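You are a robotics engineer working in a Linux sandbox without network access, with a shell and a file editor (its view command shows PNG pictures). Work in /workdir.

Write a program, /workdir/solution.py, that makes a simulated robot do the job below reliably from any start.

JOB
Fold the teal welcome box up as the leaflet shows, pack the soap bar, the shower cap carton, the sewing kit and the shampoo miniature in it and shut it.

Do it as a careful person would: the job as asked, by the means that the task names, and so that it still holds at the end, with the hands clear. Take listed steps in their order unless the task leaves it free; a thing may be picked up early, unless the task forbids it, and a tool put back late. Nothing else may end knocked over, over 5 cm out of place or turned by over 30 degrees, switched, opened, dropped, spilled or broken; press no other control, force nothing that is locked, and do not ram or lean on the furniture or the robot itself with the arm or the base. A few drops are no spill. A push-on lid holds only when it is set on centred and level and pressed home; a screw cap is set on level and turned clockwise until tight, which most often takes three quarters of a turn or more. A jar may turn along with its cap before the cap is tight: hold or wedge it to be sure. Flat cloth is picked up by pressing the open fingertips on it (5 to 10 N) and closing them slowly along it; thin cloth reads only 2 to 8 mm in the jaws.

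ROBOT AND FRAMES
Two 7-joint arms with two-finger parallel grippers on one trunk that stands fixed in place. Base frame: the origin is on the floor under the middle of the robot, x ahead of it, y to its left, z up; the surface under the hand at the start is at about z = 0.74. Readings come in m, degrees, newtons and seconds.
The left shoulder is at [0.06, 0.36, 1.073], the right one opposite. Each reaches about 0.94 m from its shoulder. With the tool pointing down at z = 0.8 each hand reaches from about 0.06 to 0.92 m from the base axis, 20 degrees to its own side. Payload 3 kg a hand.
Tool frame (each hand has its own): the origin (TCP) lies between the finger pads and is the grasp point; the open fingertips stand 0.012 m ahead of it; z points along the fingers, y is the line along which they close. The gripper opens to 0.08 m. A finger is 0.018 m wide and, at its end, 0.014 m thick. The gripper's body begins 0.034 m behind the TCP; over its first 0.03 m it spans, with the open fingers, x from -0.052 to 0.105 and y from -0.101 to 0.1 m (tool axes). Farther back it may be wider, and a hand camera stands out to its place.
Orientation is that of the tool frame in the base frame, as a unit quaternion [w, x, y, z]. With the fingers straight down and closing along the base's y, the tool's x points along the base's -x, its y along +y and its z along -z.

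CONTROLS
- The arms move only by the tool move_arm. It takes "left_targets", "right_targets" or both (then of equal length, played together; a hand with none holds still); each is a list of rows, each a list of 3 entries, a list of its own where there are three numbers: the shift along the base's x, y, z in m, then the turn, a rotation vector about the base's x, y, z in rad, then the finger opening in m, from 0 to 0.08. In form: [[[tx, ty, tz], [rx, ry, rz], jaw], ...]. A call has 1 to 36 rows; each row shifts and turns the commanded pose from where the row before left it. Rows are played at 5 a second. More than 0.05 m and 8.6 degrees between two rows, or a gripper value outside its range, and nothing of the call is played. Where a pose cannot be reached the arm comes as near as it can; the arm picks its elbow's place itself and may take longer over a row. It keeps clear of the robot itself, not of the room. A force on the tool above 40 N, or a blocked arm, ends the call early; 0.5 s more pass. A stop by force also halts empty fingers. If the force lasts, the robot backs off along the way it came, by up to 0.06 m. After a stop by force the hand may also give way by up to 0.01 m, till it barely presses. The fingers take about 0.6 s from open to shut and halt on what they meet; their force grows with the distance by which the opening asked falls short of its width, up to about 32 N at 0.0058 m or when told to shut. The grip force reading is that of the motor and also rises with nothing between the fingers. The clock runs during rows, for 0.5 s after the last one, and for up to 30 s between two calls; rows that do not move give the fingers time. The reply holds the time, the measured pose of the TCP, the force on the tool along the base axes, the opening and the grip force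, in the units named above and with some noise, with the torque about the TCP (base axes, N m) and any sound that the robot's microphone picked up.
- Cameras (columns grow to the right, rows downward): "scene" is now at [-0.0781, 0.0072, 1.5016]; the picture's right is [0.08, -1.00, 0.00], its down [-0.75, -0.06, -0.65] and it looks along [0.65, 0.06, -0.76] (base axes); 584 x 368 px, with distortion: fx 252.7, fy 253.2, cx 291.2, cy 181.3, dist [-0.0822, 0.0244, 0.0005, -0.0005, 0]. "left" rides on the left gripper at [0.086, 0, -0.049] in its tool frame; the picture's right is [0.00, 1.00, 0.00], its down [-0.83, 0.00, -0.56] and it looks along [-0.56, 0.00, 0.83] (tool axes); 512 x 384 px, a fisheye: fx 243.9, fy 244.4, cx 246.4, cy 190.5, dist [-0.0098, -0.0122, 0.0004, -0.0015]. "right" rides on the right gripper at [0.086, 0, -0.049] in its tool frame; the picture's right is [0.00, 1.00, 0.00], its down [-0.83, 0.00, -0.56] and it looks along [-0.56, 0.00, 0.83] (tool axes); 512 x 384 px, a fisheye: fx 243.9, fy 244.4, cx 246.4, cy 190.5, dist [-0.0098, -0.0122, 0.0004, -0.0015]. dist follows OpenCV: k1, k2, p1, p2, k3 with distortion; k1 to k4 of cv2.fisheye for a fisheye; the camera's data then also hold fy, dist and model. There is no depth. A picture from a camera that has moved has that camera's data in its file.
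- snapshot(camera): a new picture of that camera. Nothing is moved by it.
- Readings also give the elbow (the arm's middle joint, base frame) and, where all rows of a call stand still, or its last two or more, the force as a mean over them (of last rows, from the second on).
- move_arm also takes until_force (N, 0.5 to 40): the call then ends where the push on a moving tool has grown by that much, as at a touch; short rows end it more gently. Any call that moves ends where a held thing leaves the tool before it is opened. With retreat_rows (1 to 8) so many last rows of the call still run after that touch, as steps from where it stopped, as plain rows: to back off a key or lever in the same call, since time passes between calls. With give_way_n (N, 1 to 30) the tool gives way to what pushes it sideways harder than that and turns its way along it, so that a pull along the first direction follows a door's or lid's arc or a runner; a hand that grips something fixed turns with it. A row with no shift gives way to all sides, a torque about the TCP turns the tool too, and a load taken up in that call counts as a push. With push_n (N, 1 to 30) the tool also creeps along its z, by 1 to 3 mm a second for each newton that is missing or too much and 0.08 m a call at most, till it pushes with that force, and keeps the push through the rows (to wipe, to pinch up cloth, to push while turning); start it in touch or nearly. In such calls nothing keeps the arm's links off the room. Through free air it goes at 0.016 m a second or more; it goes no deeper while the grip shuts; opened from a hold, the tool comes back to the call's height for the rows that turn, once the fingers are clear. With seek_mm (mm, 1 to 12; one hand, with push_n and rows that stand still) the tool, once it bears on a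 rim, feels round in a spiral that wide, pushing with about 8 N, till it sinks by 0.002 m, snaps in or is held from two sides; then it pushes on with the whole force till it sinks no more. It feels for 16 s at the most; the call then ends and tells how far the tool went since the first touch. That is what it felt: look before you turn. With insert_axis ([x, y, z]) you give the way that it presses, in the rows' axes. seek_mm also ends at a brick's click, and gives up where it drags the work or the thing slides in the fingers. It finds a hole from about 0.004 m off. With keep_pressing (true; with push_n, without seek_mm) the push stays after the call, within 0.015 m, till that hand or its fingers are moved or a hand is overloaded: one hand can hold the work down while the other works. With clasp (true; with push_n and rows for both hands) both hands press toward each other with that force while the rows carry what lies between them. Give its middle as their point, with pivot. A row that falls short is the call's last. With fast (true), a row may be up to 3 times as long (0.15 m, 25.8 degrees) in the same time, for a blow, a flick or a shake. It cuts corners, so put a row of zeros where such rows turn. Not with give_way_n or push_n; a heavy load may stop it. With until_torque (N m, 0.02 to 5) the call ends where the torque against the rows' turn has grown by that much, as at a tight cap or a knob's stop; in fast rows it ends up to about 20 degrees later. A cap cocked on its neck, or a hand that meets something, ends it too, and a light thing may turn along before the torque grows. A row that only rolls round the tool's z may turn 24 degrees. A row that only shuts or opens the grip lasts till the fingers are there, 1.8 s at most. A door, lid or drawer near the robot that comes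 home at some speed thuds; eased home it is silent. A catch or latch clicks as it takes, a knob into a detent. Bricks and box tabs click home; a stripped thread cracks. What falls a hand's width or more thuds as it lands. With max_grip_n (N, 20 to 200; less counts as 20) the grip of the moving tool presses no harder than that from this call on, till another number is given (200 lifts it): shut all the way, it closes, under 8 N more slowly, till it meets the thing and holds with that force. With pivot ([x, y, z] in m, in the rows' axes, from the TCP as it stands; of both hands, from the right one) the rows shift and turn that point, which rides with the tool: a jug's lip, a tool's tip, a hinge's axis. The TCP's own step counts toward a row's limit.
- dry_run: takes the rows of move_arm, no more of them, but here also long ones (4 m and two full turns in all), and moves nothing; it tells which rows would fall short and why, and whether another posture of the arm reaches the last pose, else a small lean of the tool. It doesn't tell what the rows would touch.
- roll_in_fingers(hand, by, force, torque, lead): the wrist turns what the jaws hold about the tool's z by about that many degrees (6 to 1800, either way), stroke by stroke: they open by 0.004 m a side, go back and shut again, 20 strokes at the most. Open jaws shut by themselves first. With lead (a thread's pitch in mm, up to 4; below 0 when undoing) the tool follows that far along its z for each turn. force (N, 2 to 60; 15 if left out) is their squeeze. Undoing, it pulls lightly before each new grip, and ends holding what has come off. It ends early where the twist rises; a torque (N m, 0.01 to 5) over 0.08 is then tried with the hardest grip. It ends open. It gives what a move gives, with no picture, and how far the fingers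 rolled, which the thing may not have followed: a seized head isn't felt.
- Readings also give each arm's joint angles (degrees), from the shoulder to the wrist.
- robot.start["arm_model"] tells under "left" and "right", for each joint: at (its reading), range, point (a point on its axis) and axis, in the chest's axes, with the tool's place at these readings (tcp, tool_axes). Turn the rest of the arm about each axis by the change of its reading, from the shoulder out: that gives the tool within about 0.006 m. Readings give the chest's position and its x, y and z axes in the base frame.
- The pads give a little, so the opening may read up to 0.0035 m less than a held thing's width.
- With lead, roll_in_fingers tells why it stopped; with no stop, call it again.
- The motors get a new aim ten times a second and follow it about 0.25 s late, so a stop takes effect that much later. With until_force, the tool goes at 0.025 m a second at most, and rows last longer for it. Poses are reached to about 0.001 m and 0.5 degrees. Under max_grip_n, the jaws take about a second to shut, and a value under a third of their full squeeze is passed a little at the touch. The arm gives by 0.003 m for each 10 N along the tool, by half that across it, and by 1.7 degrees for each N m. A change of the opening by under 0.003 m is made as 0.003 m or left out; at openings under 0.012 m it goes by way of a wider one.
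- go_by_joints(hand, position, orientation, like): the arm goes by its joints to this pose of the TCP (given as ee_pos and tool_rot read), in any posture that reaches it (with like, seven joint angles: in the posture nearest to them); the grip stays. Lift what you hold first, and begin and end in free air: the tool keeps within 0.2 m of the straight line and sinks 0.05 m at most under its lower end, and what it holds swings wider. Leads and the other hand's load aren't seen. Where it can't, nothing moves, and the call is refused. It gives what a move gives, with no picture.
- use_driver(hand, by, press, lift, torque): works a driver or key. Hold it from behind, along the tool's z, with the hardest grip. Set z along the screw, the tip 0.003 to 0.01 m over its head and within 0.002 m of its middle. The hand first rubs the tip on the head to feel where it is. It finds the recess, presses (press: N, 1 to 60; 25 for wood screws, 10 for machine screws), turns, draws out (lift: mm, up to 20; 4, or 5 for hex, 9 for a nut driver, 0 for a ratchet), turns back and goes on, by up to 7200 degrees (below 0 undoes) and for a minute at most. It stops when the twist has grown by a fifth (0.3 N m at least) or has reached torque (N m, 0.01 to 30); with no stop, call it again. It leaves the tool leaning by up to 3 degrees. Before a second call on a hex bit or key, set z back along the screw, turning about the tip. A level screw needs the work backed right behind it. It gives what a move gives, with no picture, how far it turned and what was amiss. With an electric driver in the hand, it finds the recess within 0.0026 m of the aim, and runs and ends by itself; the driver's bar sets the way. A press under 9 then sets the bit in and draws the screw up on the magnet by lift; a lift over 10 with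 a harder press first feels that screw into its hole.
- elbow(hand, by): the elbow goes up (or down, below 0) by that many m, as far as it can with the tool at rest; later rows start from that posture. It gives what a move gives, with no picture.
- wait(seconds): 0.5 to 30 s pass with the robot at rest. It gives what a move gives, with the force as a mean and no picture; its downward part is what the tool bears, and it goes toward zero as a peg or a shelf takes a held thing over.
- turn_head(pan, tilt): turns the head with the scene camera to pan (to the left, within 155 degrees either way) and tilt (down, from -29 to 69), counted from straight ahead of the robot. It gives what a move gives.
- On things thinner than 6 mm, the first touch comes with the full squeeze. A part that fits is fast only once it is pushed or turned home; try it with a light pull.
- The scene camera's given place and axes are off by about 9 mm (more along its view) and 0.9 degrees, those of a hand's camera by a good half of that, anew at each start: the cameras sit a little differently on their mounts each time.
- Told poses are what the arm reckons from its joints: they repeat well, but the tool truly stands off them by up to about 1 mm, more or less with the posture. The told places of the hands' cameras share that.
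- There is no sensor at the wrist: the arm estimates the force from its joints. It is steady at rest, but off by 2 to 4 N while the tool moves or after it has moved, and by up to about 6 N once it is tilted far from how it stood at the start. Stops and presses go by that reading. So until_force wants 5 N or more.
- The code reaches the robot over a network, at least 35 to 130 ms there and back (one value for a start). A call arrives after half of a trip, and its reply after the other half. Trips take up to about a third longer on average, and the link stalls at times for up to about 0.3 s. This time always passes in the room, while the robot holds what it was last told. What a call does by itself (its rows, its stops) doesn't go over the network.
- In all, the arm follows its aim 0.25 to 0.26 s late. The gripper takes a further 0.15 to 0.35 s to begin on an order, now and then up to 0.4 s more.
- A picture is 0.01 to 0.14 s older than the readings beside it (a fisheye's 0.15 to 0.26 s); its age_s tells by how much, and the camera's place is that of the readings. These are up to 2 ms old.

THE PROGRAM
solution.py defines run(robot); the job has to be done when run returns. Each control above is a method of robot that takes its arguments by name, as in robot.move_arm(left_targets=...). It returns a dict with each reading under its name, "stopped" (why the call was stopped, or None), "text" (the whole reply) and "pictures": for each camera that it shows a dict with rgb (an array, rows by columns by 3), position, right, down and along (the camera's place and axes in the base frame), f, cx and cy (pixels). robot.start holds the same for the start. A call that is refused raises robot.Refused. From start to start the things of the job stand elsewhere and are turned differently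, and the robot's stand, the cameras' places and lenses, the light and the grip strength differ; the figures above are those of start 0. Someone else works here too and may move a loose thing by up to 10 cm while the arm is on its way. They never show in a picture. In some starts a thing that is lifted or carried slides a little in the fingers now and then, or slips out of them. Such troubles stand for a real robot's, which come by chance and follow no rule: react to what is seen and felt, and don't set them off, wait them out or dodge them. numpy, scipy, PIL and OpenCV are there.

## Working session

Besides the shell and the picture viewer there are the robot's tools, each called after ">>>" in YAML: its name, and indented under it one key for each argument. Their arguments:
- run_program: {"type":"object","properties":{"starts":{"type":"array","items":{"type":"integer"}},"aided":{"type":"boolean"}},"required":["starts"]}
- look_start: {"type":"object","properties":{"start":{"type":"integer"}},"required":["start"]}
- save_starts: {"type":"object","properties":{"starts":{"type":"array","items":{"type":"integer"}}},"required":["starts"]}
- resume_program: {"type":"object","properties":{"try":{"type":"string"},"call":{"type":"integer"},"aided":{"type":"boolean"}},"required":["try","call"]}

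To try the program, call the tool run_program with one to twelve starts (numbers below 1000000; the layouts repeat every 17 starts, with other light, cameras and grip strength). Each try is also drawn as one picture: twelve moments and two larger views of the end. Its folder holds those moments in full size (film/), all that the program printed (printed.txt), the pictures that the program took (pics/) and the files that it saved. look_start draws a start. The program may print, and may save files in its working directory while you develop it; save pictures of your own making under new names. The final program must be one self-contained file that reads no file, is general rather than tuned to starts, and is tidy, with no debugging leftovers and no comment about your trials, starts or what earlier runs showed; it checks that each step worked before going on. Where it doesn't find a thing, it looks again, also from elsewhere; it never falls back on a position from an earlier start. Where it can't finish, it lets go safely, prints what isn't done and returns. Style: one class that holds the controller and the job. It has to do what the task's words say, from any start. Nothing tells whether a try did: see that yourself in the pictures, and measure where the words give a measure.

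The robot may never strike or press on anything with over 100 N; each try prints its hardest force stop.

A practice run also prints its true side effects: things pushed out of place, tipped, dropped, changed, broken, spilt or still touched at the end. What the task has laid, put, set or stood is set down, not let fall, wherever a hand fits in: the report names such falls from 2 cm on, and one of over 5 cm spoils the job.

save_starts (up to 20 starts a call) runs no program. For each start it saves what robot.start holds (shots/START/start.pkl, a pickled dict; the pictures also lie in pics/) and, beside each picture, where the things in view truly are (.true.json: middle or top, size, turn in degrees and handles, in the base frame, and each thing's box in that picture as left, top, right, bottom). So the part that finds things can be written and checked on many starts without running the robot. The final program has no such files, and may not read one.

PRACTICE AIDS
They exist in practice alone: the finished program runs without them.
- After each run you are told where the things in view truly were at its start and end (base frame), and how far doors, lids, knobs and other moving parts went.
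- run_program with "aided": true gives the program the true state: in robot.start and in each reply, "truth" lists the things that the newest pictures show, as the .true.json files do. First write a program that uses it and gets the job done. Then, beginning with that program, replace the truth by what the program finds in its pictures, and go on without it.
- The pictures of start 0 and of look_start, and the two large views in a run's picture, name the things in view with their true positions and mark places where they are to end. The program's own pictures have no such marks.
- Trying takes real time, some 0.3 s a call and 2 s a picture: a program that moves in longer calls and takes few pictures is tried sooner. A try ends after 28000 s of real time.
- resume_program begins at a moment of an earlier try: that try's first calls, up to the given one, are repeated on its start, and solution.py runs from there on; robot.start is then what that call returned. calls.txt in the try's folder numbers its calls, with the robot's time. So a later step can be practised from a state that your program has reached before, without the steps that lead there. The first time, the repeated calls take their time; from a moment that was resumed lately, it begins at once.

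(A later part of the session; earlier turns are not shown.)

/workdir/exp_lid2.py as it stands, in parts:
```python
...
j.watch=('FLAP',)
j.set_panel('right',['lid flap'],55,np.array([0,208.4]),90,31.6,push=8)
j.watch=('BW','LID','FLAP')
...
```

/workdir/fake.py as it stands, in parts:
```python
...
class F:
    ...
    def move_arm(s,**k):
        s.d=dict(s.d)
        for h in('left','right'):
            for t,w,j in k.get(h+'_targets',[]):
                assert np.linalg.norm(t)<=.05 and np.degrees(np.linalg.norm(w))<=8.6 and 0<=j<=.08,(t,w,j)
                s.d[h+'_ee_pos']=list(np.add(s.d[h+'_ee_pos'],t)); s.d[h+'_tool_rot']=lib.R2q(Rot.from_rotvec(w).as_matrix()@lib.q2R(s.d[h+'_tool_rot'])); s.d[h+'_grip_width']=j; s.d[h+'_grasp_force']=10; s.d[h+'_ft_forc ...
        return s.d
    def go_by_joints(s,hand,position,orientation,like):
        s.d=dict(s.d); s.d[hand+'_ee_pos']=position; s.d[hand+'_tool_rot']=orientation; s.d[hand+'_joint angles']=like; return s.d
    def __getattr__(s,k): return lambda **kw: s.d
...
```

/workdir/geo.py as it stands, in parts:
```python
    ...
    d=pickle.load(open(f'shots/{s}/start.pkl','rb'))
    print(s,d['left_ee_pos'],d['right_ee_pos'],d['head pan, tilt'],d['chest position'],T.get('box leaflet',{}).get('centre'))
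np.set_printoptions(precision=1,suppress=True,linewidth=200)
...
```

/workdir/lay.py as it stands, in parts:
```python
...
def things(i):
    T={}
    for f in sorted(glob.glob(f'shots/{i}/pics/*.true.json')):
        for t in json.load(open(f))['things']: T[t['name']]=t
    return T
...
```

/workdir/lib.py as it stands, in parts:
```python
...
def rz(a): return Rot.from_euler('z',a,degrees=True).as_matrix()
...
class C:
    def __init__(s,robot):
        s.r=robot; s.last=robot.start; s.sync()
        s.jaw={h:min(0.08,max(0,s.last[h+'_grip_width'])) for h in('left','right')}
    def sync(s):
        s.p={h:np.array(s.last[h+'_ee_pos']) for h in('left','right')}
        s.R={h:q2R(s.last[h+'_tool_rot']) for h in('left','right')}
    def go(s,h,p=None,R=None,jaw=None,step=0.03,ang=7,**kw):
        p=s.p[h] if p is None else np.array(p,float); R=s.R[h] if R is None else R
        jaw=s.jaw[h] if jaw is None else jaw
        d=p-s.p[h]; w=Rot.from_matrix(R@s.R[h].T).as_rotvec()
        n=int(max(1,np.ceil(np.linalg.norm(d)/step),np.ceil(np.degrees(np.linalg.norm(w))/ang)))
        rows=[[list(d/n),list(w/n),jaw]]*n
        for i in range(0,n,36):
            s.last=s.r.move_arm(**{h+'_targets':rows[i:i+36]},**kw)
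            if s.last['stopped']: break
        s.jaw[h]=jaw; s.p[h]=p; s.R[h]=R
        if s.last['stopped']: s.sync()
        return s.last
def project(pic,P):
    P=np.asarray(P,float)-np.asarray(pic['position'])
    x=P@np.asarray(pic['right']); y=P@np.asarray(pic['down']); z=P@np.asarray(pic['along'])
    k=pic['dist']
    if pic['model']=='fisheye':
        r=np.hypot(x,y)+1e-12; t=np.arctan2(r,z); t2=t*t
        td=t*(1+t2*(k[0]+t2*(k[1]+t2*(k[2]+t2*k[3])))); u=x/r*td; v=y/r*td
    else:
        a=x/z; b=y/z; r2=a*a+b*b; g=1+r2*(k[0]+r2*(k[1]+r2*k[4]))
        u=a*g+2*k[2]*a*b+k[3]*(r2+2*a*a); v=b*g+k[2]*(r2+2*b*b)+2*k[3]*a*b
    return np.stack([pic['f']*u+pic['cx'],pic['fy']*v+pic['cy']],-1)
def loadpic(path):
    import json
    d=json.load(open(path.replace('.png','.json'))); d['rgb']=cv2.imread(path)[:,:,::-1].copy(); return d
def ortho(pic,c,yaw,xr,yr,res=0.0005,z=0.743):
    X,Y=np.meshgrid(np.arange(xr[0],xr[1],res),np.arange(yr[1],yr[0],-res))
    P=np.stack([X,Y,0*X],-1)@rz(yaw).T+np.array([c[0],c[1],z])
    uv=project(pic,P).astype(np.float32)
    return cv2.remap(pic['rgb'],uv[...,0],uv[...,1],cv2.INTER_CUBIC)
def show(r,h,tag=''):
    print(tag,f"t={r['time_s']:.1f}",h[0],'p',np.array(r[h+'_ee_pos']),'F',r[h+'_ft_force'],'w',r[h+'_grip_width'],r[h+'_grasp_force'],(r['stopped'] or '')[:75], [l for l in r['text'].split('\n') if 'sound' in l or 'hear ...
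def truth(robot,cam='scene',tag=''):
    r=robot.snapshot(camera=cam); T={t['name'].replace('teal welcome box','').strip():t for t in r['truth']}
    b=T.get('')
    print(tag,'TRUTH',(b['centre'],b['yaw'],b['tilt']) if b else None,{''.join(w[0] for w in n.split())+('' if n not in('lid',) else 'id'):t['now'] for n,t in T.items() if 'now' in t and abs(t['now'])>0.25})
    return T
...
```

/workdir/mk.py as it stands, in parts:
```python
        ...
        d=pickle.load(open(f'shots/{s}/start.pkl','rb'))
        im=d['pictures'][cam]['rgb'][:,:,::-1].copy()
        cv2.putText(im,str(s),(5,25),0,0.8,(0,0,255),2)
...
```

View /tmp/a.png

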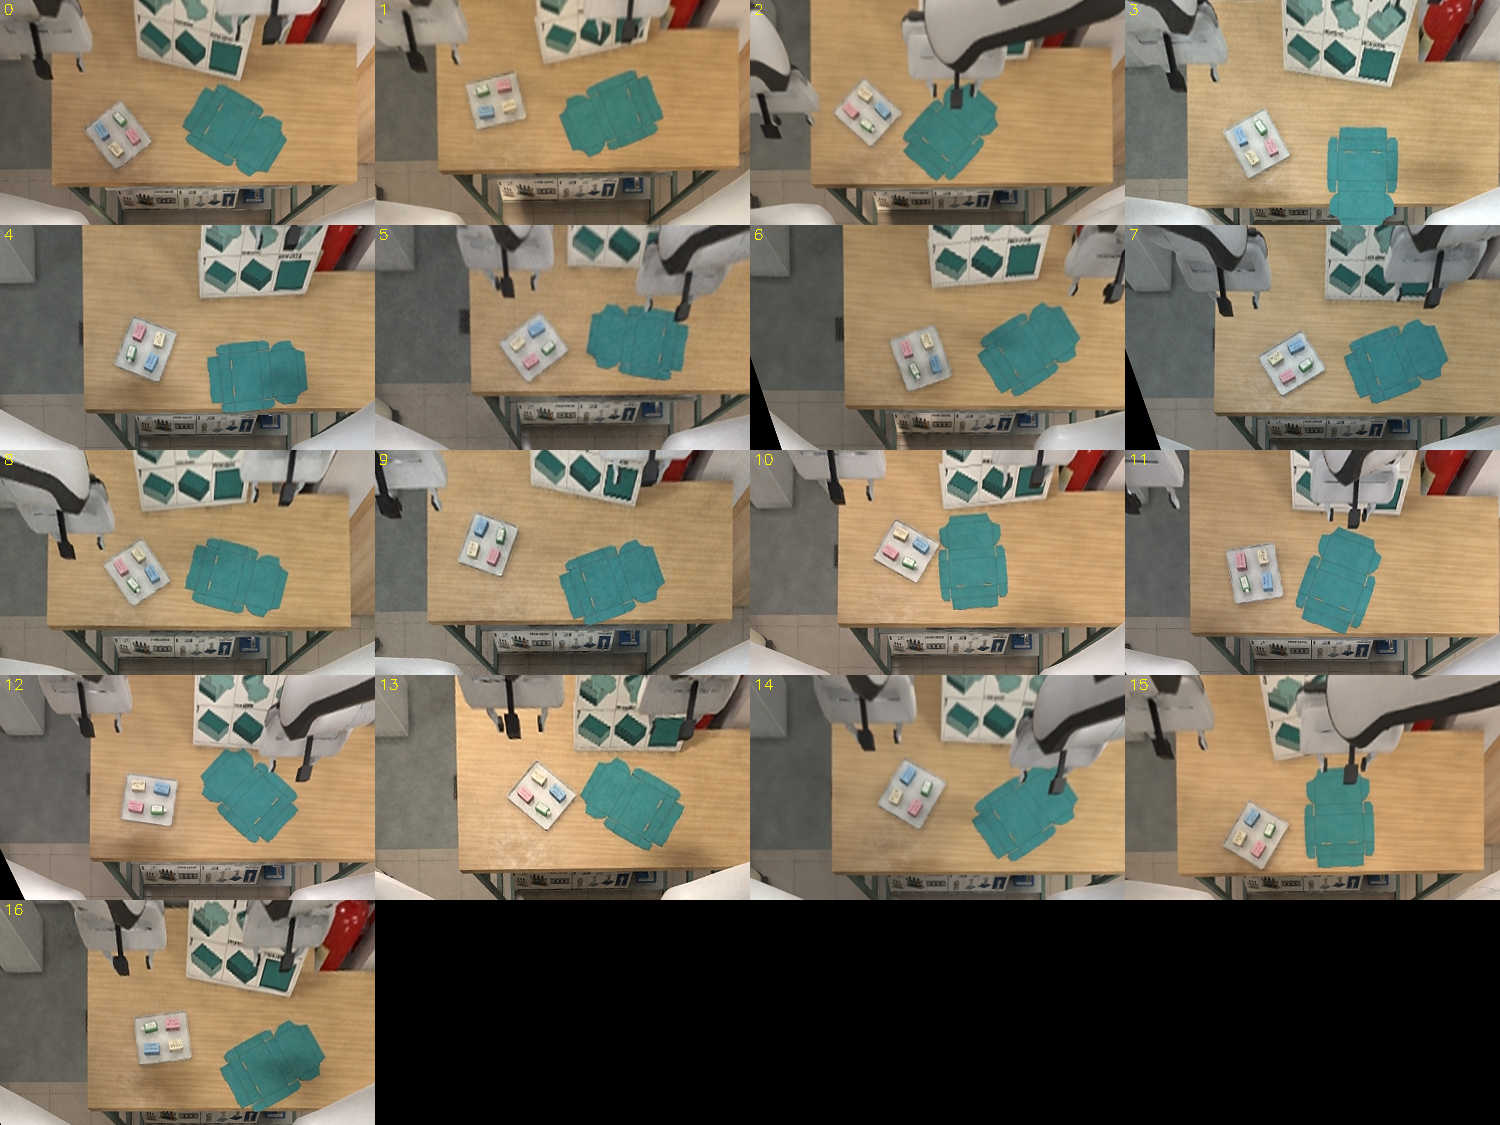

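```bash
cd /workdir && python - <<'E'
import cv2,numpy as np,lib,lay
T=[]
for i in range(17):
    t=lay.things(i); c=t['amenity tray']['centre'] if 'amenity tray' in t else np.mean([t[n]['centre'] for n in('soap bar','sewing kit','shampoo miniature','shower cap carton')],0)
    p=lib.loadpic(f'shots/{i}/pics/000_left.png')
    o=lib.ortho(p,c,-90,(-0.15,0.15),(-0.15,0.15),res=0.0012,z=0.761)[:250,:250,::-1].copy()
    cv2.putText(o,str(i),(3,14),0,0.5,(0,255,255),1); T.append(o)
T+=[T[0]*0]
cv2.imwrite('/tmp/a.png',np.vstack([np.hstack(T[k:k+6]) for k in range(0,18,6)]))
E
```

```text
(no output)
```

View /tmp/a.png

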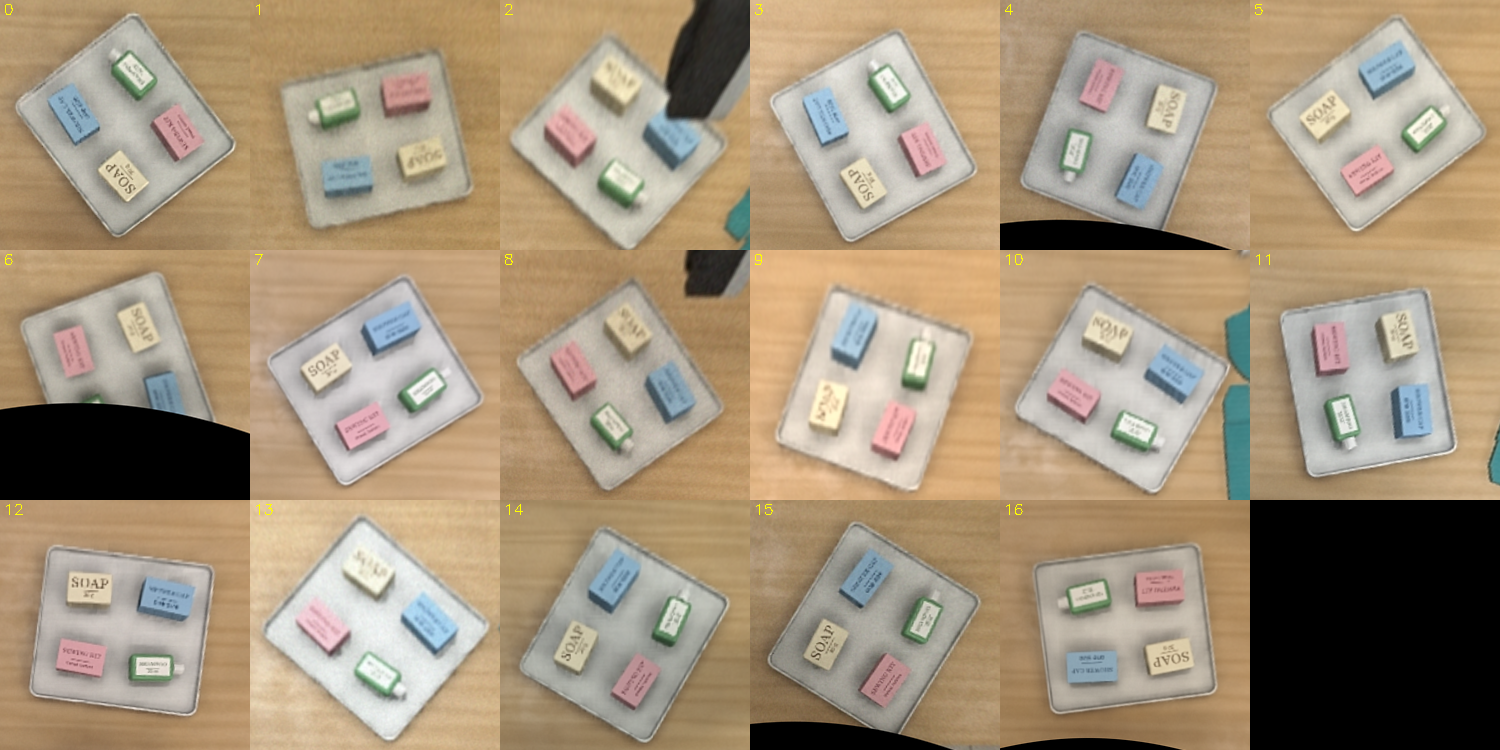

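```bash
cd /workdir && cp solution.py old_solution.py && cat > solution.py <<'E'
import cv2
import numpy as np
from scipy import ndimage
from scipy.spatial.transform import Rotation

HANDS = ('left', 'right')
OTHER = {'left': 'right', 'right': 'left'}
SIGN = {'left': -1, 'right': 1}
TIP = 11.7
FINGER = 14.
SHOULDER = np.array([60., 360])
FLIP = np.diag([1., -1, -1])
WORKPLACE = np.array([540., -190, 200])
MAP_CORNER, MAP_CELLS, CELL = np.array([150., -750]), (190, 280), 5.
HALF_BLANK = [(0, -148), (45, -148), (90, -146), (125, -109), (136, -89), (138, -30), (138, 30), (136, 103), (125, 141), (125, 188),
              (75, 240), (25, 240)]
# Length, width, and the place in the box with the direction from which the thing is pushed there.
ITEMS = {'soap bar': (54, 37, (62, 1, 0)),
         'shower cap carton': (60, 36, (-62, 1, 180)),
         'sewing kit': (56, 36, (0, -19, -90)),
         'shampoo miniature': (54, 32, (0, 21, -90))}


def rot(axis, deg):
    return Rotation.from_euler(axis, deg, degrees=True).as_matrix()


def sin(a):
    return np.sin(np.radians(a))


def cos(a):
    return np.cos(np.radians(a))


def ray(a):
    return np.array([cos(a), sin(a)])


def unit(v):
    return np.array(v) / np.linalg.norm(v)


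def wrap(a):
    return (a + 180) % 360 - 180


def mirrored(points):
    return list(points) + [(-x, y) for x, y in points[::-1]]


def placed(points, poses):
    """Box-frame points in the table plane, for each of a stack of box poses."""
    x, y = np.transpose(points)
    X, Y, a = np.moveaxis(np.asarray(poses, float), -1, 0)[..., None]
    return np.stack([X + x * cos(a) - y * sin(a), Y + x * sin(a) + y * cos(a)], -1)


def project(pic, points):
    x, y, z = np.moveaxis((points - pic['origin']) @ pic['axes'], -1, 0)
    k = pic['dist']
    if pic['model'] == 'fisheye':
        r = np.hypot(x, y) + 1e-9
        t = np.minimum(np.arctan2(r, z), 1.6)
        scale = t * np.polyval([*k[3::-1], 1], t * t) / r
        u, v = x * scale, y * scale
    else:
        a, b = x / np.maximum(z, 1), y / np.maximum(z, 1)
        r2 = a * a + b * b
        scale = np.polyval([k[4], k[1], k[0], 1], np.minimum(r2, 2.5))
        u = a * scale + 2 * k[2] * a * b + k[3] * (r2 + 2 * a * a)
        v = b * scale + 2 * k[3] * a * b + k[2] * (r2 + 2 * b * b)
    return np.stack([pic['f'] * u + pic['cx'], pic['fy'] * v + pic['cy']], -1)


def sample(image, pixels):
    return cv2.remap(image, pixels.astype(np.float32), None, cv2.INTER_LINEAR)


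class Job:
    """Lengths are in mm, angles in degrees. The box frame has x along the walls' length and y toward the lid."""

    def __init__(self, robot):
        self.robot = robot
        self.last = robot.start
        self.table = 740.4
        self.p, self.R = {}, {}
        self.jaw = {h: float(np.clip(self.width(h), 0, 80)) for h in HANDS}
        self.sync()
        self.box = None
        self.angle = {}
        self.seen = {}
        self.maps = {}

    # ---- readings

    def pos(self, h):
        return np.array(self.last[h + '_ee_pos']) * 1000

    def ori(self, h):
        w, x, y, z = self.last[h + '_tool_rot']
        return Rotation.from_quat([x, y, z, w]).as_matrix()

    def force(self, h):
        return np.array(self.last[h + '_ft_force'])

    def width(self, h):
        return self.last[h + '_grip_width'] * 1000

    def squeeze(self, h):
        return self.last[h + '_grasp_force']

    def sync(self):
        for h in HANDS:
            self.p[h], self.R[h] = self.pos(h), self.ori(h)

    # ---- motion

    def play(self, tracks, step=30., turn=8., **options):
        """Plays {hand: [(position, rotation, jaw), ...]}, where None keeps a value, and tells whether it got to the end."""
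        rows = {h: [] for h in tracks}
        now = {h: (self.p[h], self.R[h], self.jaw[h]) for h in tracks}
        for i in range(max(map(len, tracks.values()))):
            legs, n = {}, 1
            for h, track in tracks.items():
                goal = track[min(i, len(track) - 1)]
                goal = tuple(a if a is not None else b for a, b in zip(goal, now[h]))
                d = goal[0] - now[h][0]
                w = Rotation.from_matrix(goal[1] @ now[h][1].T).as_rotvec()
                legs[h], now[h] = (d, w, goal[2]), goal
                n = max(n, int(np.ceil(max(np.linalg.norm(d) / step, np.degrees(np.linalg.norm(w)) / turn) - 1e-6)))
            for h, (d, w, jaw) in legs.items():
                rows[h] += [[(d / n / 1000).tolist(), (w / n).tolist(), float(jaw) / 1000]] * n
        for i in range(0, len(next(iter(rows.values()))), 36):
            self.last = self.robot.move_arm(**{h + '_targets': r[i:i + 36] for h, r in rows.items()}, **options)
            self.note()
            done = not self.last['stopped'] and 'out of reach' not in self.last['text']
            if not done:
                break
        for h in tracks:
            self.p[h], self.R[h], self.jaw[h] = now[h]
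        if not done:
            self.sync()
        return done

    def follow(self, h, track, **options):
        if not self.play({h: track}, **options) or np.linalg.norm(self.pos(h) - self.p[h]) > 20:
            raise RuntimeError('the %s hand was stopped' % h)

    def shift(self, h, d, **options):
        return self.play({h: [(self.p[h] + np.array(d, float), None, None)]}, **options)

    def grip(self, h, jaw, **options):
        self.play({h: [(None, None, jaw)]}, **options)

    def wait(self, seconds):
        self.last = self.robot.wait(seconds=seconds)

    def arm(self, h, q):
        """Tool positions, rotations and Jacobians (m, rad) for a stack of postures."""
        model, start = self.robot.start['arm_model'][h], self.robot.start
        R, t = np.tile(np.eye(3), (len(q), 1, 1)), np.tile(start['chest position'], (len(q), 1))
        axes, points = [], []
        for i in range(7):
            axes.append(R @ unit(model['axis'][i]))
            points.append(R @ model['point'][i] + t)
            turn = Rotation.from_rotvec(axes[i] * np.radians(q[:, i:i + 1] - model['at'][i])).as_matrix()
            R, t = turn @ R, np.einsum('nij,nj->ni', turn, t - points[i]) + points[i]
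        p = R @ model['tcp'] + t
        J = np.stack([np.c_[np.cross(a, p - o), 0.3 * a] for a, o in zip(axes, points)], 2)
        return p, R @ np.transpose(model['tool_axes']), J

    def solve(self, h, q, p, R, rounds, free=np.ones(7)):
        for _ in range(rounds):
            at, M, J = self.arm(h, q)
            J = J * free
            miss = np.c_[p / 1000 - at, 0.3 * Rotation.from_matrix(R @ M.transpose(0, 2, 1)).as_rotvec()]
            step = np.einsum('nij,ni->nj', J, np.linalg.solve(J @ J.transpose(0, 2, 1) + 2e-4 * np.eye(6), miss[..., None])[..., 0])
            q = q + np.degrees(step) / np.maximum(1, 3 * np.abs(step).max(1, keepdims=True))
        return q, np.linalg.norm(miss, axis=1) * 1000

    def posture(self, h, poses):
        """The joint angles at the first pose from which the arm follows all poses with the most room, and that room."""
        side = -SIGN[h]
        low, high = np.transpose(self.robot.start['arm_model'][h]['range'])
        p, R = poses[0][:2]
        bearing = np.degrees(np.arctan2(p[1] - side * SHOULDER[1], p[0] - SHOULDER[0]))
        out = np.arange(-20., 61, 10)
        roll = wrap(side * (np.degrees(np.arctan2(R[1, 0], R[0, 0])) - bearing) - 135) - 45
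        q = np.array([[-side * bearing - o, 35, o, 120, o, 40, roll] for o in out])
        q, _ = self.solve(h, q, p, R, 14, np.arange(7) > 0)
        q[:, 6] = wrap(q[:, 6] + 45) - 45
        first, room = q, np.full(len(q), 30.)
        for goal, M in (pose[:2] for pose in poses):
            w = Rotation.from_matrix(M @ R.T).as_rotvec()
            n = int(max(np.linalg.norm(goal - p) / 60, np.linalg.norm(w) / 0.3)) + 1
            for k in np.arange(1, n + 1) / n:
                q, miss = self.solve(h, q, p + (goal - p) * k, Rotation.from_rotvec(w * k).as_matrix() @ R, 4)
                room = np.min([room, (q - low).min(1), (high - q).min(1), 20 + 0.4 * q[:, 5], 130 - abs(q[:, 4]), q[:, 3] - 25, 30 - 10 * miss], 0)
            p, R = goal, M
        best = np.argmax(room - 0.1 * abs(out - 10))
        return first[best], room[best]

    def best_spin(self, h, az, poses):
        """The spin that closes the jaws along az with the most room for the arm, by choice with the camera toward the robot."""
        return max((90, -90), key=lambda spin: self.posture(h, poses(spin))[1] - cos(self.box[2] + az + spin))

    def hover(self, h, *poses, height=130):
        """Up and across to above the first pose, in a posture that suits all of them."""
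        p, R, jaw = poses[0]
        above = np.r_[p[:2], max(p[2], self.table + height)]
        joints, room = self.posture(h, [(above, R), *poses])
        self.shift(h, [0, 0, max(0, self.table + height - self.p[h][2])], max_grip_n=200)
        x, y, z, w = Rotation.from_matrix(R).as_quat()
        try:
            self.last = self.robot.go_by_joints(hand=h, position=(above / 1000).tolist(), orientation=[w, x, y, z], like=joints.tolist())
        except self.robot.Refused as why:
            raise RuntimeError(why)
        self.note()
        self.posed(h, joints, room)
        self.p[h], self.R[h] = above, R
        if self.last['stopped']:
            self.sync()
            raise RuntimeError('the %s hand was stopped on its way' % h)
        if jaw is not None and abs(jaw - self.jaw[h]) > 1:
            self.grip(h, jaw)

    def travel(self, h, *poses):
        self.hover(h, *poses)
        self.follow(h, poses[:1], step=20)

    def park(self, h):
        home = np.array([450., -SIGN[h] * 450, self.table + 240])
        if np.linalg.norm(self.pos(h) - home) > 10:
            self.hover(h, (home, rot('z', 180) @ FLIP, 80))

    # ---- box frame

    def world(self, x, y, z):
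        return np.r_[self.box[:2], self.table] + rot('z', self.box[2]) @ np.array([x, y, z], float)

    def local(self, p):
        return rot('z', self.box[2]).T @ (p - np.r_[self.box[:2], self.table])

    def at(self, xyz, az, lean=0., spin=0., inward=0., jaw=None):
        """Fingers down with the hand's top leaning toward az, where spin 0 has the camera. The point of the fingertips' plane that lies
        `inward` of the tool's axis, away from az, comes to xyz."""
        leaning = rot('z', self.box[2] + az) @ rot('y', lean)
        return self.world(*xyz) - leaning @ [-inward, 0, -TIP], leaning @ rot('z', spin) @ FLIP, jaw

    # ---- seeing

    def picture(self, camera):
        pic = dict(self.robot.snapshot(camera=camera)['pictures'][camera])
        pic.update(origin=np.array(pic['position']) * 1000, axes=np.transpose([pic['right'], pic['down'], pic['along']]))
        return pic

    def view(self, h, xy, side=180, height=160, aside=0):
        """Brings the hand's camera over xy, on the given side of the hand."""
        self.hover(h, (np.r_[xy + 45 * ray(side) + aside * ray(side + 90), self.table + height], rot('z', side) @ FLIP, 80))
        return self.picture(h)

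    def locate(self, h, *names):
        raise NotImplementedError

    def chart(self, pic, pose):
        """Maps the distances to the table's edge, to whatever lies on it and to what stands at its rim; pic shows the blank at pose."""
        grid = MAP_CORNER + CELL * np.moveaxis(np.indices(MAP_CELLS), 0, -1)
        rgb = sample(pic['rgb'], project(pic, np.dstack([grid + pose[:2] - self.box[:2], np.full(MAP_CELLS, self.table)]))) + 1.
        warmth = (rgb[..., 0] - rgb[..., 2]) / rgb.sum(2)
        blank = np.zeros(MAP_CELLS, np.uint8)
        cv2.fillPoly(blank, [np.int32((placed(mirrored(HALF_BLANK), self.box) - MAP_CORNER)[:, ::-1] / CELL + 0.5)], 1)
        gap = ndimage.distance_transform_edt(1 - blank) * CELL
        near = (gap > 15) & (gap < 60)
        wood = ndimage.binary_opening((warmth > 0.62 * np.median(warmth[near])) & (rgb.sum(2) > 0.5 * np.median(rgb.sum(2)[near])), iterations=3)
        labels = ndimage.label(wood | (gap < 12))[0]
        wood &= labels == labels[blank > 0][0]
        table = np.zeros(MAP_CELLS, np.uint8)
        cv2.fillConvexPoly(table, cv2.convexHull(np.int32(np.argwhere(wood)[:, ::-1])), 1)
        things = ndimage.binary_opening((table > 0) & ~wood & (gap > 12), iterations=5)
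        labels = ndimage.label(things)[0]
        tall = things & np.isin(labels, labels[ndimage.binary_dilation(table == 0, iterations=3)])
        for name, free in (('edge', table > 0), ('things', ~things), ('tall', ~tall)):
            self.maps[name] = CELL * (ndimage.distance_transform_edt(free) - ndimage.distance_transform_edt(~free))

    def crowding(self, name, points, poses, margin):
        """How far the worst of the box-frame points falls short of the margin in a map, for each of the box poses."""
        cells = np.clip(np.int32((placed(points, poses) - MAP_CORNER) / CELL + 0.5), 0, np.subtract(MAP_CELLS, 1))
        return np.maximum(0, margin - self.maps[name][cells[..., 0], cells[..., 1]].min(-1))

    # ---- handling card

    def hold(self, h, xy, az, lean=30, jaw=70, force=26, z=3):
        """Presses the card on the table with the fingertips' outer edges."""
        self.travel(h, self.at((*xy, z + 9), az, lean, 0, -8.7, jaw))
        self.play({h: [self.at((*xy, z - 4), az, lean, 0, -8.7)]}, step=2)
        for _ in range(6):
            miss = self.force(h) - [0, 0, force]
            if np.linalg.norm(miss) < 4:
                break
            self.shift(h, np.clip(miss * [0.25, 0.25, 0.33], -5, 5), step=2)

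    def release(self, h, height=80):
        self.play({h: [(self.pos(h) + [0, 0, 2], None, None)]}, step=6)
        self.shift(h, [0, 0, height])

    def fold_panel(self, h, hinge, az, length, start, angle, push):
        """One finger pins the card behind the crease while the other's pad takes the panel from start to angle."""
        out = np.r_[ray(az), 0]
        flat = angle < 50
        start *= not flat
        crease = heel = min(64, (76 if flat else 89) - length * cos(start))
        overlap = 1.7 if flat else min(length * sin(start) - 2, 11)
        jaw = heel + length - FINGER if flat else 80
        level, bias = 0, np.array([0., 0, -7])
        self.trace = []

        def brush(r, z):
            return self.at(np.r_[hinge, z + FINGER * sin(4)] + out * r, az, 4, spin, -jaw / 2, jaw)

        def pose(lean, width, load=1.):
            p, R, _ = self.at(np.r_[hinge, 3 + level] - out * heel, az, lean, spin, width / 2 + FINGER)
            return p + load * bias, R, jaw

        def edge(a, slack=0.):
            """The lean and the opening that hold the panel at a."""
            r, z = crease + length * cos(a) + 1.5 * sin(a), length * sin(a) - (0 if flat else 1.5 + 1.5 * cos(a))
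            lean = np.degrees(np.arctan2(z, r) - np.arcsin(overlap / np.hypot(r, z)))
            way = max(a, 90 + lean)
            r, z = r - overlap * cos(way), z - overlap * sin(way)
            return -np.degrees(np.arctan2(z, r)), min(np.hypot(r, z) - FINGER + slack, 80)

        def free(a, slack=0., load=1.):
            lean, width = edge(a, slack)
            return pose(lean, width, load)[:2] + (width,)

        def move(track, gain=0.2, aim=21 if flat else 15):
            self.follow(h, track, step=2, turn=1.5, max_grip_n=20)
            miss = self.force(h) - rot('z', self.box[2]) @ (push * out + [0, 0, aim])
            bias[:] += np.clip(gain * miss * [0.6, 0.6, 1], -3, 3)

        def dwell(lean, width, load=1.):
            return [pose(lean + d, width, load) for d in (0.1, -0.1, 0.1, 0)]

        spin = self.best_spin(h, az, lambda spin: [self.at((*hinge, 10), az, lean, spin) for lean in (4, edge(min(angle, 110))[0])])
        if flat:
            self.travel(h, brush(length + 7, 4), pose(*edge(angle)))
            self.play({h: [brush(length + 7, -2.5)]}, step=2)
            level = self.pos(h)[2] - brush(0, 0)[0][2]
            self.play({h: [brush(length + 7, level + 1), brush(length + 1, level + 0.7), brush(length - 3, level + 0.7)]}, step=2)
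            if push < 5:
                self.box[:2] = self.world(*(-3 * out))[:2]
            lean = 1.8
            move([pose(2.5, jaw, 0), pose(lean, jaw)], 0.35)
        else:
            lean = edge(start)[0]
            self.travel(h, pose(lean, jaw, -1), pose(*edge(min(angle, 110))))
            move([pose(lean, jaw)], 0.35)
        if start < 40:
            for _ in range(6):
                move([pose(lean, self.width(h) - 1)], 0.35)
                jaw -= 3.01
                move(dwell(lean, self.width(h) - 1))
                if self.squeeze(h) > (6 if flat else 2):
                    break
            crease += self.width(h) - edge(start)[1] - (0 if flat else 1)
            top = min(angle, 40)
            angles = start + (top - start) * np.linspace(0, 1, round((top - start) / 4.4) + 1) ** 0.8
            for a0, a in zip(angles, angles[1:]):
                track = []
                if self.squeeze(h) - 2.5 * (edge(a0)[1] - edge(a)[1]) < (5 if flat else 1):
                    jaw -= 3.01
                    track = dwell(*edge(a0))[:3]
                move(track + [pose(*edge(a))])
                self.trace.append('%.0f' % self.squeeze(h))
                if flat and self.squeeze(h) < 1.5:
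                    raise RuntimeError('the edge slipped off the pad')
        if flat:
            self.wait(6)
            lean, jaw = edge(angle)[0], self.width(h)
            track = []
            for load in (0.8, 0.5):
                jaw = min(jaw + 3.01, 80)
                track += dwell(lean, jaw, load)
            self.play({h: track + [pose(lean, jaw, -0.5)]}, step=3)
        else:
            for part in np.array_split(np.arange(max(start, 40) + 3, angle + 0.1, 3), 4):
                move([free(a) for a in part], aim=13)
            self.wait(10)
            rest = 0.55 * angle
            back = [free(a) for a in np.linspace(angle, rest, 12)[1:]]
            self.play({h: back + [free(rest, 4, 0.9), free(rest, 8, 0.7), free(rest, 8, 0.5), free(rest, 8, 0)]}, step=5)

    def set_panel(self, h, names, goal, hinge, az, length, push=8):
        """Works a panel until it stands at the goal by itself; a crease keeps about 0.6 of the angle that it was held at."""
        for tries_left in range(8, -1, -1):
            start = sum(self.angle[n] for n in names)
            if start >= goal - 5:
                return
            if not tries_left:
                raise RuntimeError('the %s does not stay up' % names[0])
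            angle = 36 + start / 2 if start < 11 or goal < 30 else min(goal / 0.585, 120 if start < 25 and length > 40 else 176)
            try:
                self.fold_panel(h, np.array(hinge), az, length, start, angle, push)
            except RuntimeError as trouble:
                print('%s: %s' % (names[0], trouble))
            self.locate(h, *names)

    def workplace(self, s=0):
        """The pose nearest to the handiest one that leaves room for the work, and for raising side s if that is given."""
        shifts = np.moveaxis(np.mgrid[-40:81:5, -70:41:5, 0:1], 0, -1).reshape(-1, 3)
        poses = WORKPLACE + shifts
        table = mirrored([(96, 59), (96, -59), (146, 165), (9, 262), (9, -168)]) + [(160 * s, 0)]
        low = mirrored(HALF_BLANK + [(20, -255), (101, -170), (160, -80)])
        high = mirrored([(193, 133), (193, 197), (240, 73), (240, -73), (101, 300)])
        cost = (self.crowding('edge', table, poses, 12 if s else 0) ** 2 + self.crowding('things', low, poses, 15) ** 2
                + self.crowding('tall', high, poses, 15) ** 2 + (0.01 if s else 0.15) * (shifts ** 2).sum(1))
        return poses[np.argmin(cost)]

    def route(self, s, goal):
        """Box poses from here to the goal that keep clear: a slide, a turn about the blank's middle, and a slide."""
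        here, there = placed([(0, 45)], [self.box, goal])[:, 0]
        turn = wrap(goal[2] - self.box[2])
        t = np.linspace(0, 1, 21)
        routes = []
        for way in (turn, turn - np.copysign(360, turn)):
            yaw = self.box[2] + way * np.interp(t, [0.2, 0.8], [0, 1])
            for via in there + np.moveaxis(np.mgrid[-120:121:30, -150:121:30], 0, -1).reshape(-1, 2):
                middle = np.transpose([np.interp(t, [0, 0.2, 0.8, 1], [a, b, b, c]) for a, b, c in zip(here, via, there)])
                routes.append(np.c_[middle - 45 * ray(yaw + 90).T, yaw])
        routes = np.array(routes)
        hand = [(197 * s, 32), (197 * s, -32), (96 * s, 115), (96 * s, -115)]
        cost = (self.crowding('things', mirrored(HALF_BLANK), routes, 25) ** 2 + self.crowding('tall', hand, routes, 25) ** 2
                + 0.1 * self.crowding('edge', [(0, 45)], routes, 120) ** 2).sum(1)
        return routes[np.argmin(cost + np.linalg.norm(np.diff(routes, axis=1), axis=2).sum(1))]

    def slide(self, s, goal):
        """Takes the box by its upright side s and slides it to the goal, with a new grip where the wrist's turn runs out."""
        h, az = 'right', 90 - 90 * s

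        def track(spin):
            poses = [(np.r_[placed([(96.5 * s, 0)], pose)[0], self.table + 25 + TIP], rot('z', pose[2] + az + spin) @ FLIP, None) for pose in route]
            return [(poses[0][0] - [0, 0, 3], poses[0][1], None)] + poses + [(poses[-1][0] - [0, 0, 3], poses[-1][1], None)]

        for tries_left in range(5, -1, -1):
            if np.linalg.norm(goal[:2] - self.box[:2]) < 12 and abs(wrap(goal[2] - self.box[2])) < 5:
                return
            if not tries_left:
                raise RuntimeError('the box could not be brought to a handy place')
            route = self.route(s, goal)
            while len(route) > 8 and max(self.posture(h, track(spin))[1] for spin in (90, -90)) < 12:
                route = route[:-3]
            poses = track(self.best_spin(h, az, track))
            self.travel(h, poses[0][:2] + (36,), *poses)
            self.grip(h, 0, max_grip_n=20)
            if 1.2 < self.width(h) < 5 and self.play({h: poses}, step=15, turn=5):
                self.box = route[-1]
            self.grip(h, 36)
            self.locate(h, 'left side', 'right side')

    def fold_ear(self, h, s, t, angle):
        """Sweeps an ear round its crease with the shut fingers; s and t are the signs of its x and y."""
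        def pose(a, z):
            face = np.clip(a + 25, -10, 120)
            az = np.degrees(np.arctan2(t * sin(face), s * cos(face)))
            return self.at((s * (97.5 - 40 * sin(a)), t * (56 + 40 * cos(a)), z), az, np.interp(a, [0, 90], [8, 15]), 0, 0, 0)

        sweep = [pose(a, np.interp(a, [-10, 70, angle], [9, 16, 7])) for a in np.linspace(-65, angle, 26)]
        self.travel(h, *sweep[::5])
        self.follow(h, sweep, step=8)
        self.wait(10)
        self.follow(h, [pose(a, 7) for a in np.linspace(angle, 50, 6)[1:]] + [pose(50, 70)], step=12)

    def front(self, q, lean, inward, jaw):
        """A pose at the front wall's middle, jaws across it; q is the distance out from its crease and the height."""
        return self.at((0, -59.2 - q[0], q[1]), -90, lean, self.front_spin, inward, jaw)

    def raise_front(self):
        """Pushes the kinked front up with the back of a finger, then lays the inner wall over with the fingertips."""
        h = 'left'

        def face(wall, top, bend, s):
            return [0, 1.5] + 41 * ray(wall) + 6.9 * ray(wall + top) + s * ray(wall + bend) + 1.5 * ray(wall + bend - 90)

        def behind(wall, bend, lean, lift, gap=0):
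            q = face(wall, max(bend / 2, bend - 14), bend, 38.9) - 6 * ray(max(90, wall + bend)) + gap * ray(wall) + [0, lift]
            return self.front(q, lean, 20.5, 13)

        rise = [behind(*row) for row in ((0, 20, 6, 0), (6, 34, 6, 0), (16, 42, 8, 4), (30, 46, 10, 9), (45, 48, 12, 12), (60, 50, 15, 12),
                                         (75, 50, 18, 8), (88, 50, 20, 2), (92, 55, 22, 0))]
        self.hold('right', (0, 88), 90)
        self.travel(h, behind(0, 16, 6, 0, 10), *rise[::4], self.front((-4, 6), -12, 0, 0))
        self.follow(h, rise, step=5)
        self.log('up', h)
        self.follow(h, [self.front(face(91, top, bend, 33) - [0, down], 89 - bend, 20.5, 13)
                        for top, bend, down in ((42, 68, 1), (50, 78, 3), (58, 88, 5))], step=3)
        self.log('flat', h)
        for bend, s, lean, down, clear in ((86, 21, 2, 0, 14), (92, 23, 10, 0, 14), (105, 25, 10, 1, 7), (120, 28, 8, 1, 4),
                                           (135, 31, 4, 1, 3), (142, 36, 0, 1, 3)):
            q = face(91, 90, bend, s)
            jaw = (clear - q[0]) / cos(lean)
            self.pinch(q - [0, down], lean, jaw / 2, jaw)
            self.log('pinch %d' % bend, h)
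            if bend == 120:
                self.release('right')
                self.park('right')

    def pinch(self, q, lean, inward, jaw):
        """A step of the fingers at the front, with time for the jaws to follow."""
        track = [self.front(q, lean + d, inward, jaw) for d in (0.1, -0.1, 0.1, 0)]
        if not any(self.play({'left': track}, step=3, max_grip_n=20) for _ in range(2)):
            raise RuntimeError('the fingers were stopped at the front wall')

    def lock_front(self):
        """Pinches the inner wall shut at its foot, then pushes it down until its tabs click into the slots."""
        h = 'left'
        for jaw in (26, 22, 18, 14, 10, 0):
            self.pinch((1.5 - max(jaw, 10), 5.5), 0, max(jaw, 10) / 2, jaw)
        self.log('shut', h)
        for jaw in (13, 16):
            self.pinch((-3.4, 5.5), 0, 0, jaw)
        self.pinch((-3.4, 12), 0, 0, 16)
        self.pinch((-3.4, 12), 0, 0, 0)
        self.log('again', h)
        for z, lean in ((6, 0), (5, -4), (4, -8), (3, -12), (2, -15)):
            self.pinch((-3.4, z), lean, 0, 0)
            self.log('push %d' % z, h)
            if 'click' in self.last['text']:
                break
        self.play({h: [self.front((-3.4, 11), 0, 0, 0)]}, step=3)
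        self.grip(h, 45)

    # ---- the job

    def survey(self):
        for h in HANDS:
            self.park(h)
        pic = self.picture('scene')
        self.find_box(pic)
        pose = self.box.copy()
        self.calibrate('right')
        self.chart(pic, pose)

    def raise_sides(self):
        def hindrance(s):
            room = max(self.posture('right', [self.at((96 * s, 0, 10), 90 - 90 * s, lean, spin) for lean in (4, -30)])[1] for spin in (90, -90))
            return (self.crowding('edge', [(160 * s, 0)], self.box, 15) + self.crowding('things', [(170 * s, 0)], self.box, 20)
                    + self.crowding('tall', [(207 * s, 32), (207 * s, -32), (96 * s, 115), (96 * s, -115)], self.box, 40) + 30 - room)

        first, second = sorted(SIGN, key=lambda side: hindrance(SIGN[side]) - 10 * self.angle[side + ' side'] - SIGN[side])
        for side, goal in ((first, self.workplace(SIGN[second])), (second, self.workplace())):
            s = SIGN[side]
            self.set_panel('right', [side + ' side'], 91, (96.5 * s, 0), 90 - 90 * s, 41.2, push=4)
            self.slide(s, goal)
        self.park('right')
        self.calibrate('left')
        self.park('left')

    def fold_ears(self):
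        for h, end, t, angle, y in (('right', 'back', 1, 122, -128), ('left', 'front', -1, 124, 140)):
            names = {'%s %s ear' % (side, end): s for side, s in SIGN.items()}
            self.hover(h, self.at((0, 130 * t, 120), 90 * t, 15))
            self.hold(OTHER[h], (0, y), -90 * t)
            for more in (0, 5, 10, None):
                todo = [name for name in names if self.angle[name] < (78 if t > 0 else 83)]
                if not todo:
                    break
                if more is None:
                    raise RuntimeError('the %s does not stay in' % todo[0])
                for name in todo:
                    self.fold_ear(h, names[name], t, angle + more)
                self.locate(h, *todo)
            if t > 0:
                self.release(OTHER[h])

    def roll_front(self):
        self.front_spin = min((90, -90), key=lambda spin: cos(self.box[2] - 90 + spin))
        self.set_panel('left', ['inner wall', 'wall top'], 19, (0, -100.2), -90, 45.8)
        self.release('right')
        self.hover('left', self.front((110, 130), 6, 0, 13))
        self.raise_front()
        self.lock_front()
        self.locate('left', 'front wall', 'wall top', 'inner wall')
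        if self.angle['wall top'] < 76 or self.angle['front wall'] < 84:
            raise RuntimeError('the tabs did not lock')
        self.park('left')

    def raise_lid_rim(self):
        self.locate('right')
        for side, s in SIGN.items():
            self.set_panel('right', [side + ' lid wing'], 93, (92.5 * s, 165), 90 - 90 * s, 32.2)
        self.set_panel('right', ['lid flap'], 55, (0, 208.4), 90, 31.6)
        self.park('right')

    def pack_item(self, name):
        """Takes a thing by its width, sets it down where the fingers fit and pushes it on to its place."""
        h = 'left'
        _, width, (x, y, az) = ITEMS[name]
        spot = np.array([x, y]) - 19 * ray(az)

        def grasp(z, jaw=None):
            return np.r_[item[:2], self.table + z + TIP], rot('z', item[2] + flip) @ FLIP, jaw

        def inside(back, z, jaw=None):
            return self.at((*(spot - back * ray(az)), z), az, 0, spin, 0, jaw)

        item = self.seek(name)
        options = {}
        for flip in (0, 180):
            for spin in (90, -90):
                turn = abs(wrap(self.box[2] + az + spin - item[2] - flip))
                options[flip, spin] = self.posture(h, [grasp(10), inside(0, 10)])[1] - turn / 30
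        flip, spin = max(options, key=options.get)
        self.hover(h, grasp(50, width + 22), grasp(10), inside(0, 10))
        for _ in range(4):
            self.follow(h, [grasp(50)])
            before, item = item, self.spot(self.picture(h), name)
            if item is None:
                raise RuntimeError('the %s is gone' % name)
            item[2] = before[2] + wrap(2 * (item[2] - before[2])) / 2
            if np.linalg.norm(item[:2] - before[:2]) < 6:
                break
        self.follow(h, [grasp(50), grasp(28)])
        self.follow(h, [grasp(9.5)], step=3, until_force=10)
        self.grip(h, 0, max_grip_n=20)
        self.log('grasp', h)
        if abs(self.width(h) - width) > 5:
            raise RuntimeError('the %s was missed' % name)
        end = inside(0, 57.5)
        way = end[0][:2] - item[:2]
        near = item[:2] + way * max(0, 1 - 170 / np.linalg.norm(way))
        self.follow(h, [grasp(38), (np.r_[near, self.table + 38 + TIP], end[1], None), (np.r_[near, end[0][2]], None, None), end], step=20)
        self.play({h: [inside(0, 24)]}, step=5, until_force=8)
        self.log('over', h)
        self.play({h: [inside(0, 7.5)]}, step=1.5, until_force=6)
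        self.log('down', h)
        self.grip(h, width + 7)
        behind = width / 2 + FINGER + 3
        self.follow(h, [inside(0, 30)], max_grip_n=200)
        self.follow(h, [inside(behind + 5, 30, 0)], step=8)
        self.follow(h, [inside(behind + 5, 9), inside(behind - 21, 9), inside(behind - 15, 9), inside(behind - 15, 70)], step=5)
        self.log('pushed', h)

    def pack(self):
        for name in ITEMS:
            self.pack_item(name)
        self.locate('left')

    def shut(self):
        """The left hand holds the front while the right raises the lid by its flap and pushes it over. With the right's rear finger as a
        stop behind the box, the left tucks the flap in; its spring then keeps the lid shut."""
        h = 'right'

        def lid(t, r, above=0.):
            bend = max(min(t / 2, 10), t - 90)
            return [59.1, 1.5] + 40.9 * ray(t - bend) + r * ray(t) + above * ray(t - 90)

        def clamp(t, flap, jaw=None):
            return self.at((0, *(lid(t, 108.4) + 12 * ray(t + flap))), 90, 90 - t - flap, spin, 0, jaw)

        def push(t):
            if t < 72:
                return self.at((0, *(lid(t, 109.9, 1.5) - 20 * ray(72))), 90, 37, spin, 40, 52)
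            if t < 143:
                return self.at((0, *lid(t, np.interp(t, [72, 100, 143], [90, 85, 56]), 1.5)), 90, 37, spin, 40, 52)
            return self.at((0, *lid(t, 42, 1.5)), 90, 37, spin, 26, 52)

        def pivot(lean):
            return self.at((0, 61.6, 27), 90, lean, spin, -26, 52)

        def tuck(y, z):
            return self.at((0, y, z), -90, 45, 0, 8.7, 50)

        def path():
            return [clamp(0, 75, 40), clamp(65, 62), push(30), push(90), push(160), pivot(22)]

        rooms = {}
        for spin in (90, -90):
            rooms[spin] = self.posture(h, path())[1]
        spin = max(rooms, key=rooms.get)
        self.hold('left', (0, -56), -90, lean=45, jaw=50, force=20, z=45)
        self.travel(h, *path())
        self.grip(h, 0, max_grip_n=20)
        self.follow(h, [clamp(t, 75 - t / 5) for t in range(5, 66, 5)])
        self.wait(8)
        self.follow(h, [clamp(t, 62) for t in range(60, 29, -5)])
        self.grip(h, 52)
        self.shift(h, self.ori(h) @ [0, 0, -35])
        p, R, _ = push(30)
        p = p + rot('z', self.box[2]) @ [0, 25, 0]
        self.follow(h, [(p + [0, 0, 80], R, None), (p, R, None)])
        self.follow(h, [push(t) for t in (*range(30, 143, 4), 145, 148)])
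        self.log('over')
        self.release('left', 0)
        self.follow('left', [tuck(-90, 75), tuck(-90, 100)])
        self.follow(h, [push(t) for t in (152, 156, 158)])
        self.follow('left', [tuck(-74, 95), tuck(-59, 79)], step=10)
        self.follow('left', [tuck(-56.5, 76), tuck(-48.5, 69.5), tuck(-42.7, 67.6), tuck(-38.5, 67.6)], step=2)
        self.log('tucked')
        self.play({h: [pivot(lean) for lean in (35, 33, 31, 29)], 'left': [tuck(-39, 64.6), tuck(-39.5, 62.6)]})
        self.log('down')
        self.follow('left', [tuck(-50, 62.6)], step=2)
        self.follow('left', [tuck(-110, 115)])
        self.follow(h, [pivot(lean) for lean in (27, 25, 23)])
        self.log('lid', h)
        self.shift(h, rot('z', self.box[2]) @ [0, 5, 16], step=2)
        self.log('off', h)
        self.park(h)
        self.hold('left', (0, -59), -90, lean=0, force=12, z=45)
        self.log('pressed', 'left')
        self.release('left')
        self.locate('left', 'back wall', 'lid')
        self.park('left')

    def note(self):
        pass

    def log(self, *a):
        pass

    def posed(self, *a):
        pass


def run(robot):
    import sys
    sys.path.insert(0, '/workdir')
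    import dev
    dev.main(Job, robot)
E
cat > dev.py <<'E'
import numpy as np, pickle, time, builtins, os
from lib import rz
np.set_printoptions(precision=1, suppress=True, linewidth=160)
AB={'left side':'LS','right side':'RS','left front ear':'lfe','right front ear':'rfe','left back ear':'lbe','right back ear':'rbe','front wall':'FW','wall top':'WT','inner wall':'IW','back wall':'BW','lid':'LID','left lid wing':'lw','right lid wing':'rw','lid flap':'FLAP'}
PIV={'right side':(96.5,0),'left side':(-96.5,0),'back wall':(0,59.1),'front wall':(0,-59.2),'':(0,0)}
def named(truth): return {t['name'].replace('teal welcome box','').strip():t for t in truth}
def pose_of(T):
    A=[];P=[]
    for n,q in PIV.items():
        if n in T: A.append(q); P.append(np.array(T[n].get('pivot',T[n]['centre'])[:2])*1000)
    if len(A)<2 and '' not in T: return None
    A=np.array(A);P=np.array(P); yaw=T['']['yaw'] if '' in T else 0
    if len(A)>2 or '' not in T:
        a=A-A.mean(0); p=P-P.mean(0); yaw=np.degrees(np.arctan2((a[:,0]*p[:,1]-a[:,1]*p[:,0]).sum(),(a*p).sum()))
    return np.r_[(P-A@rz(yaw)[:2,:2].T).mean(0),yaw]
def make(Job):
    class Dev(Job):
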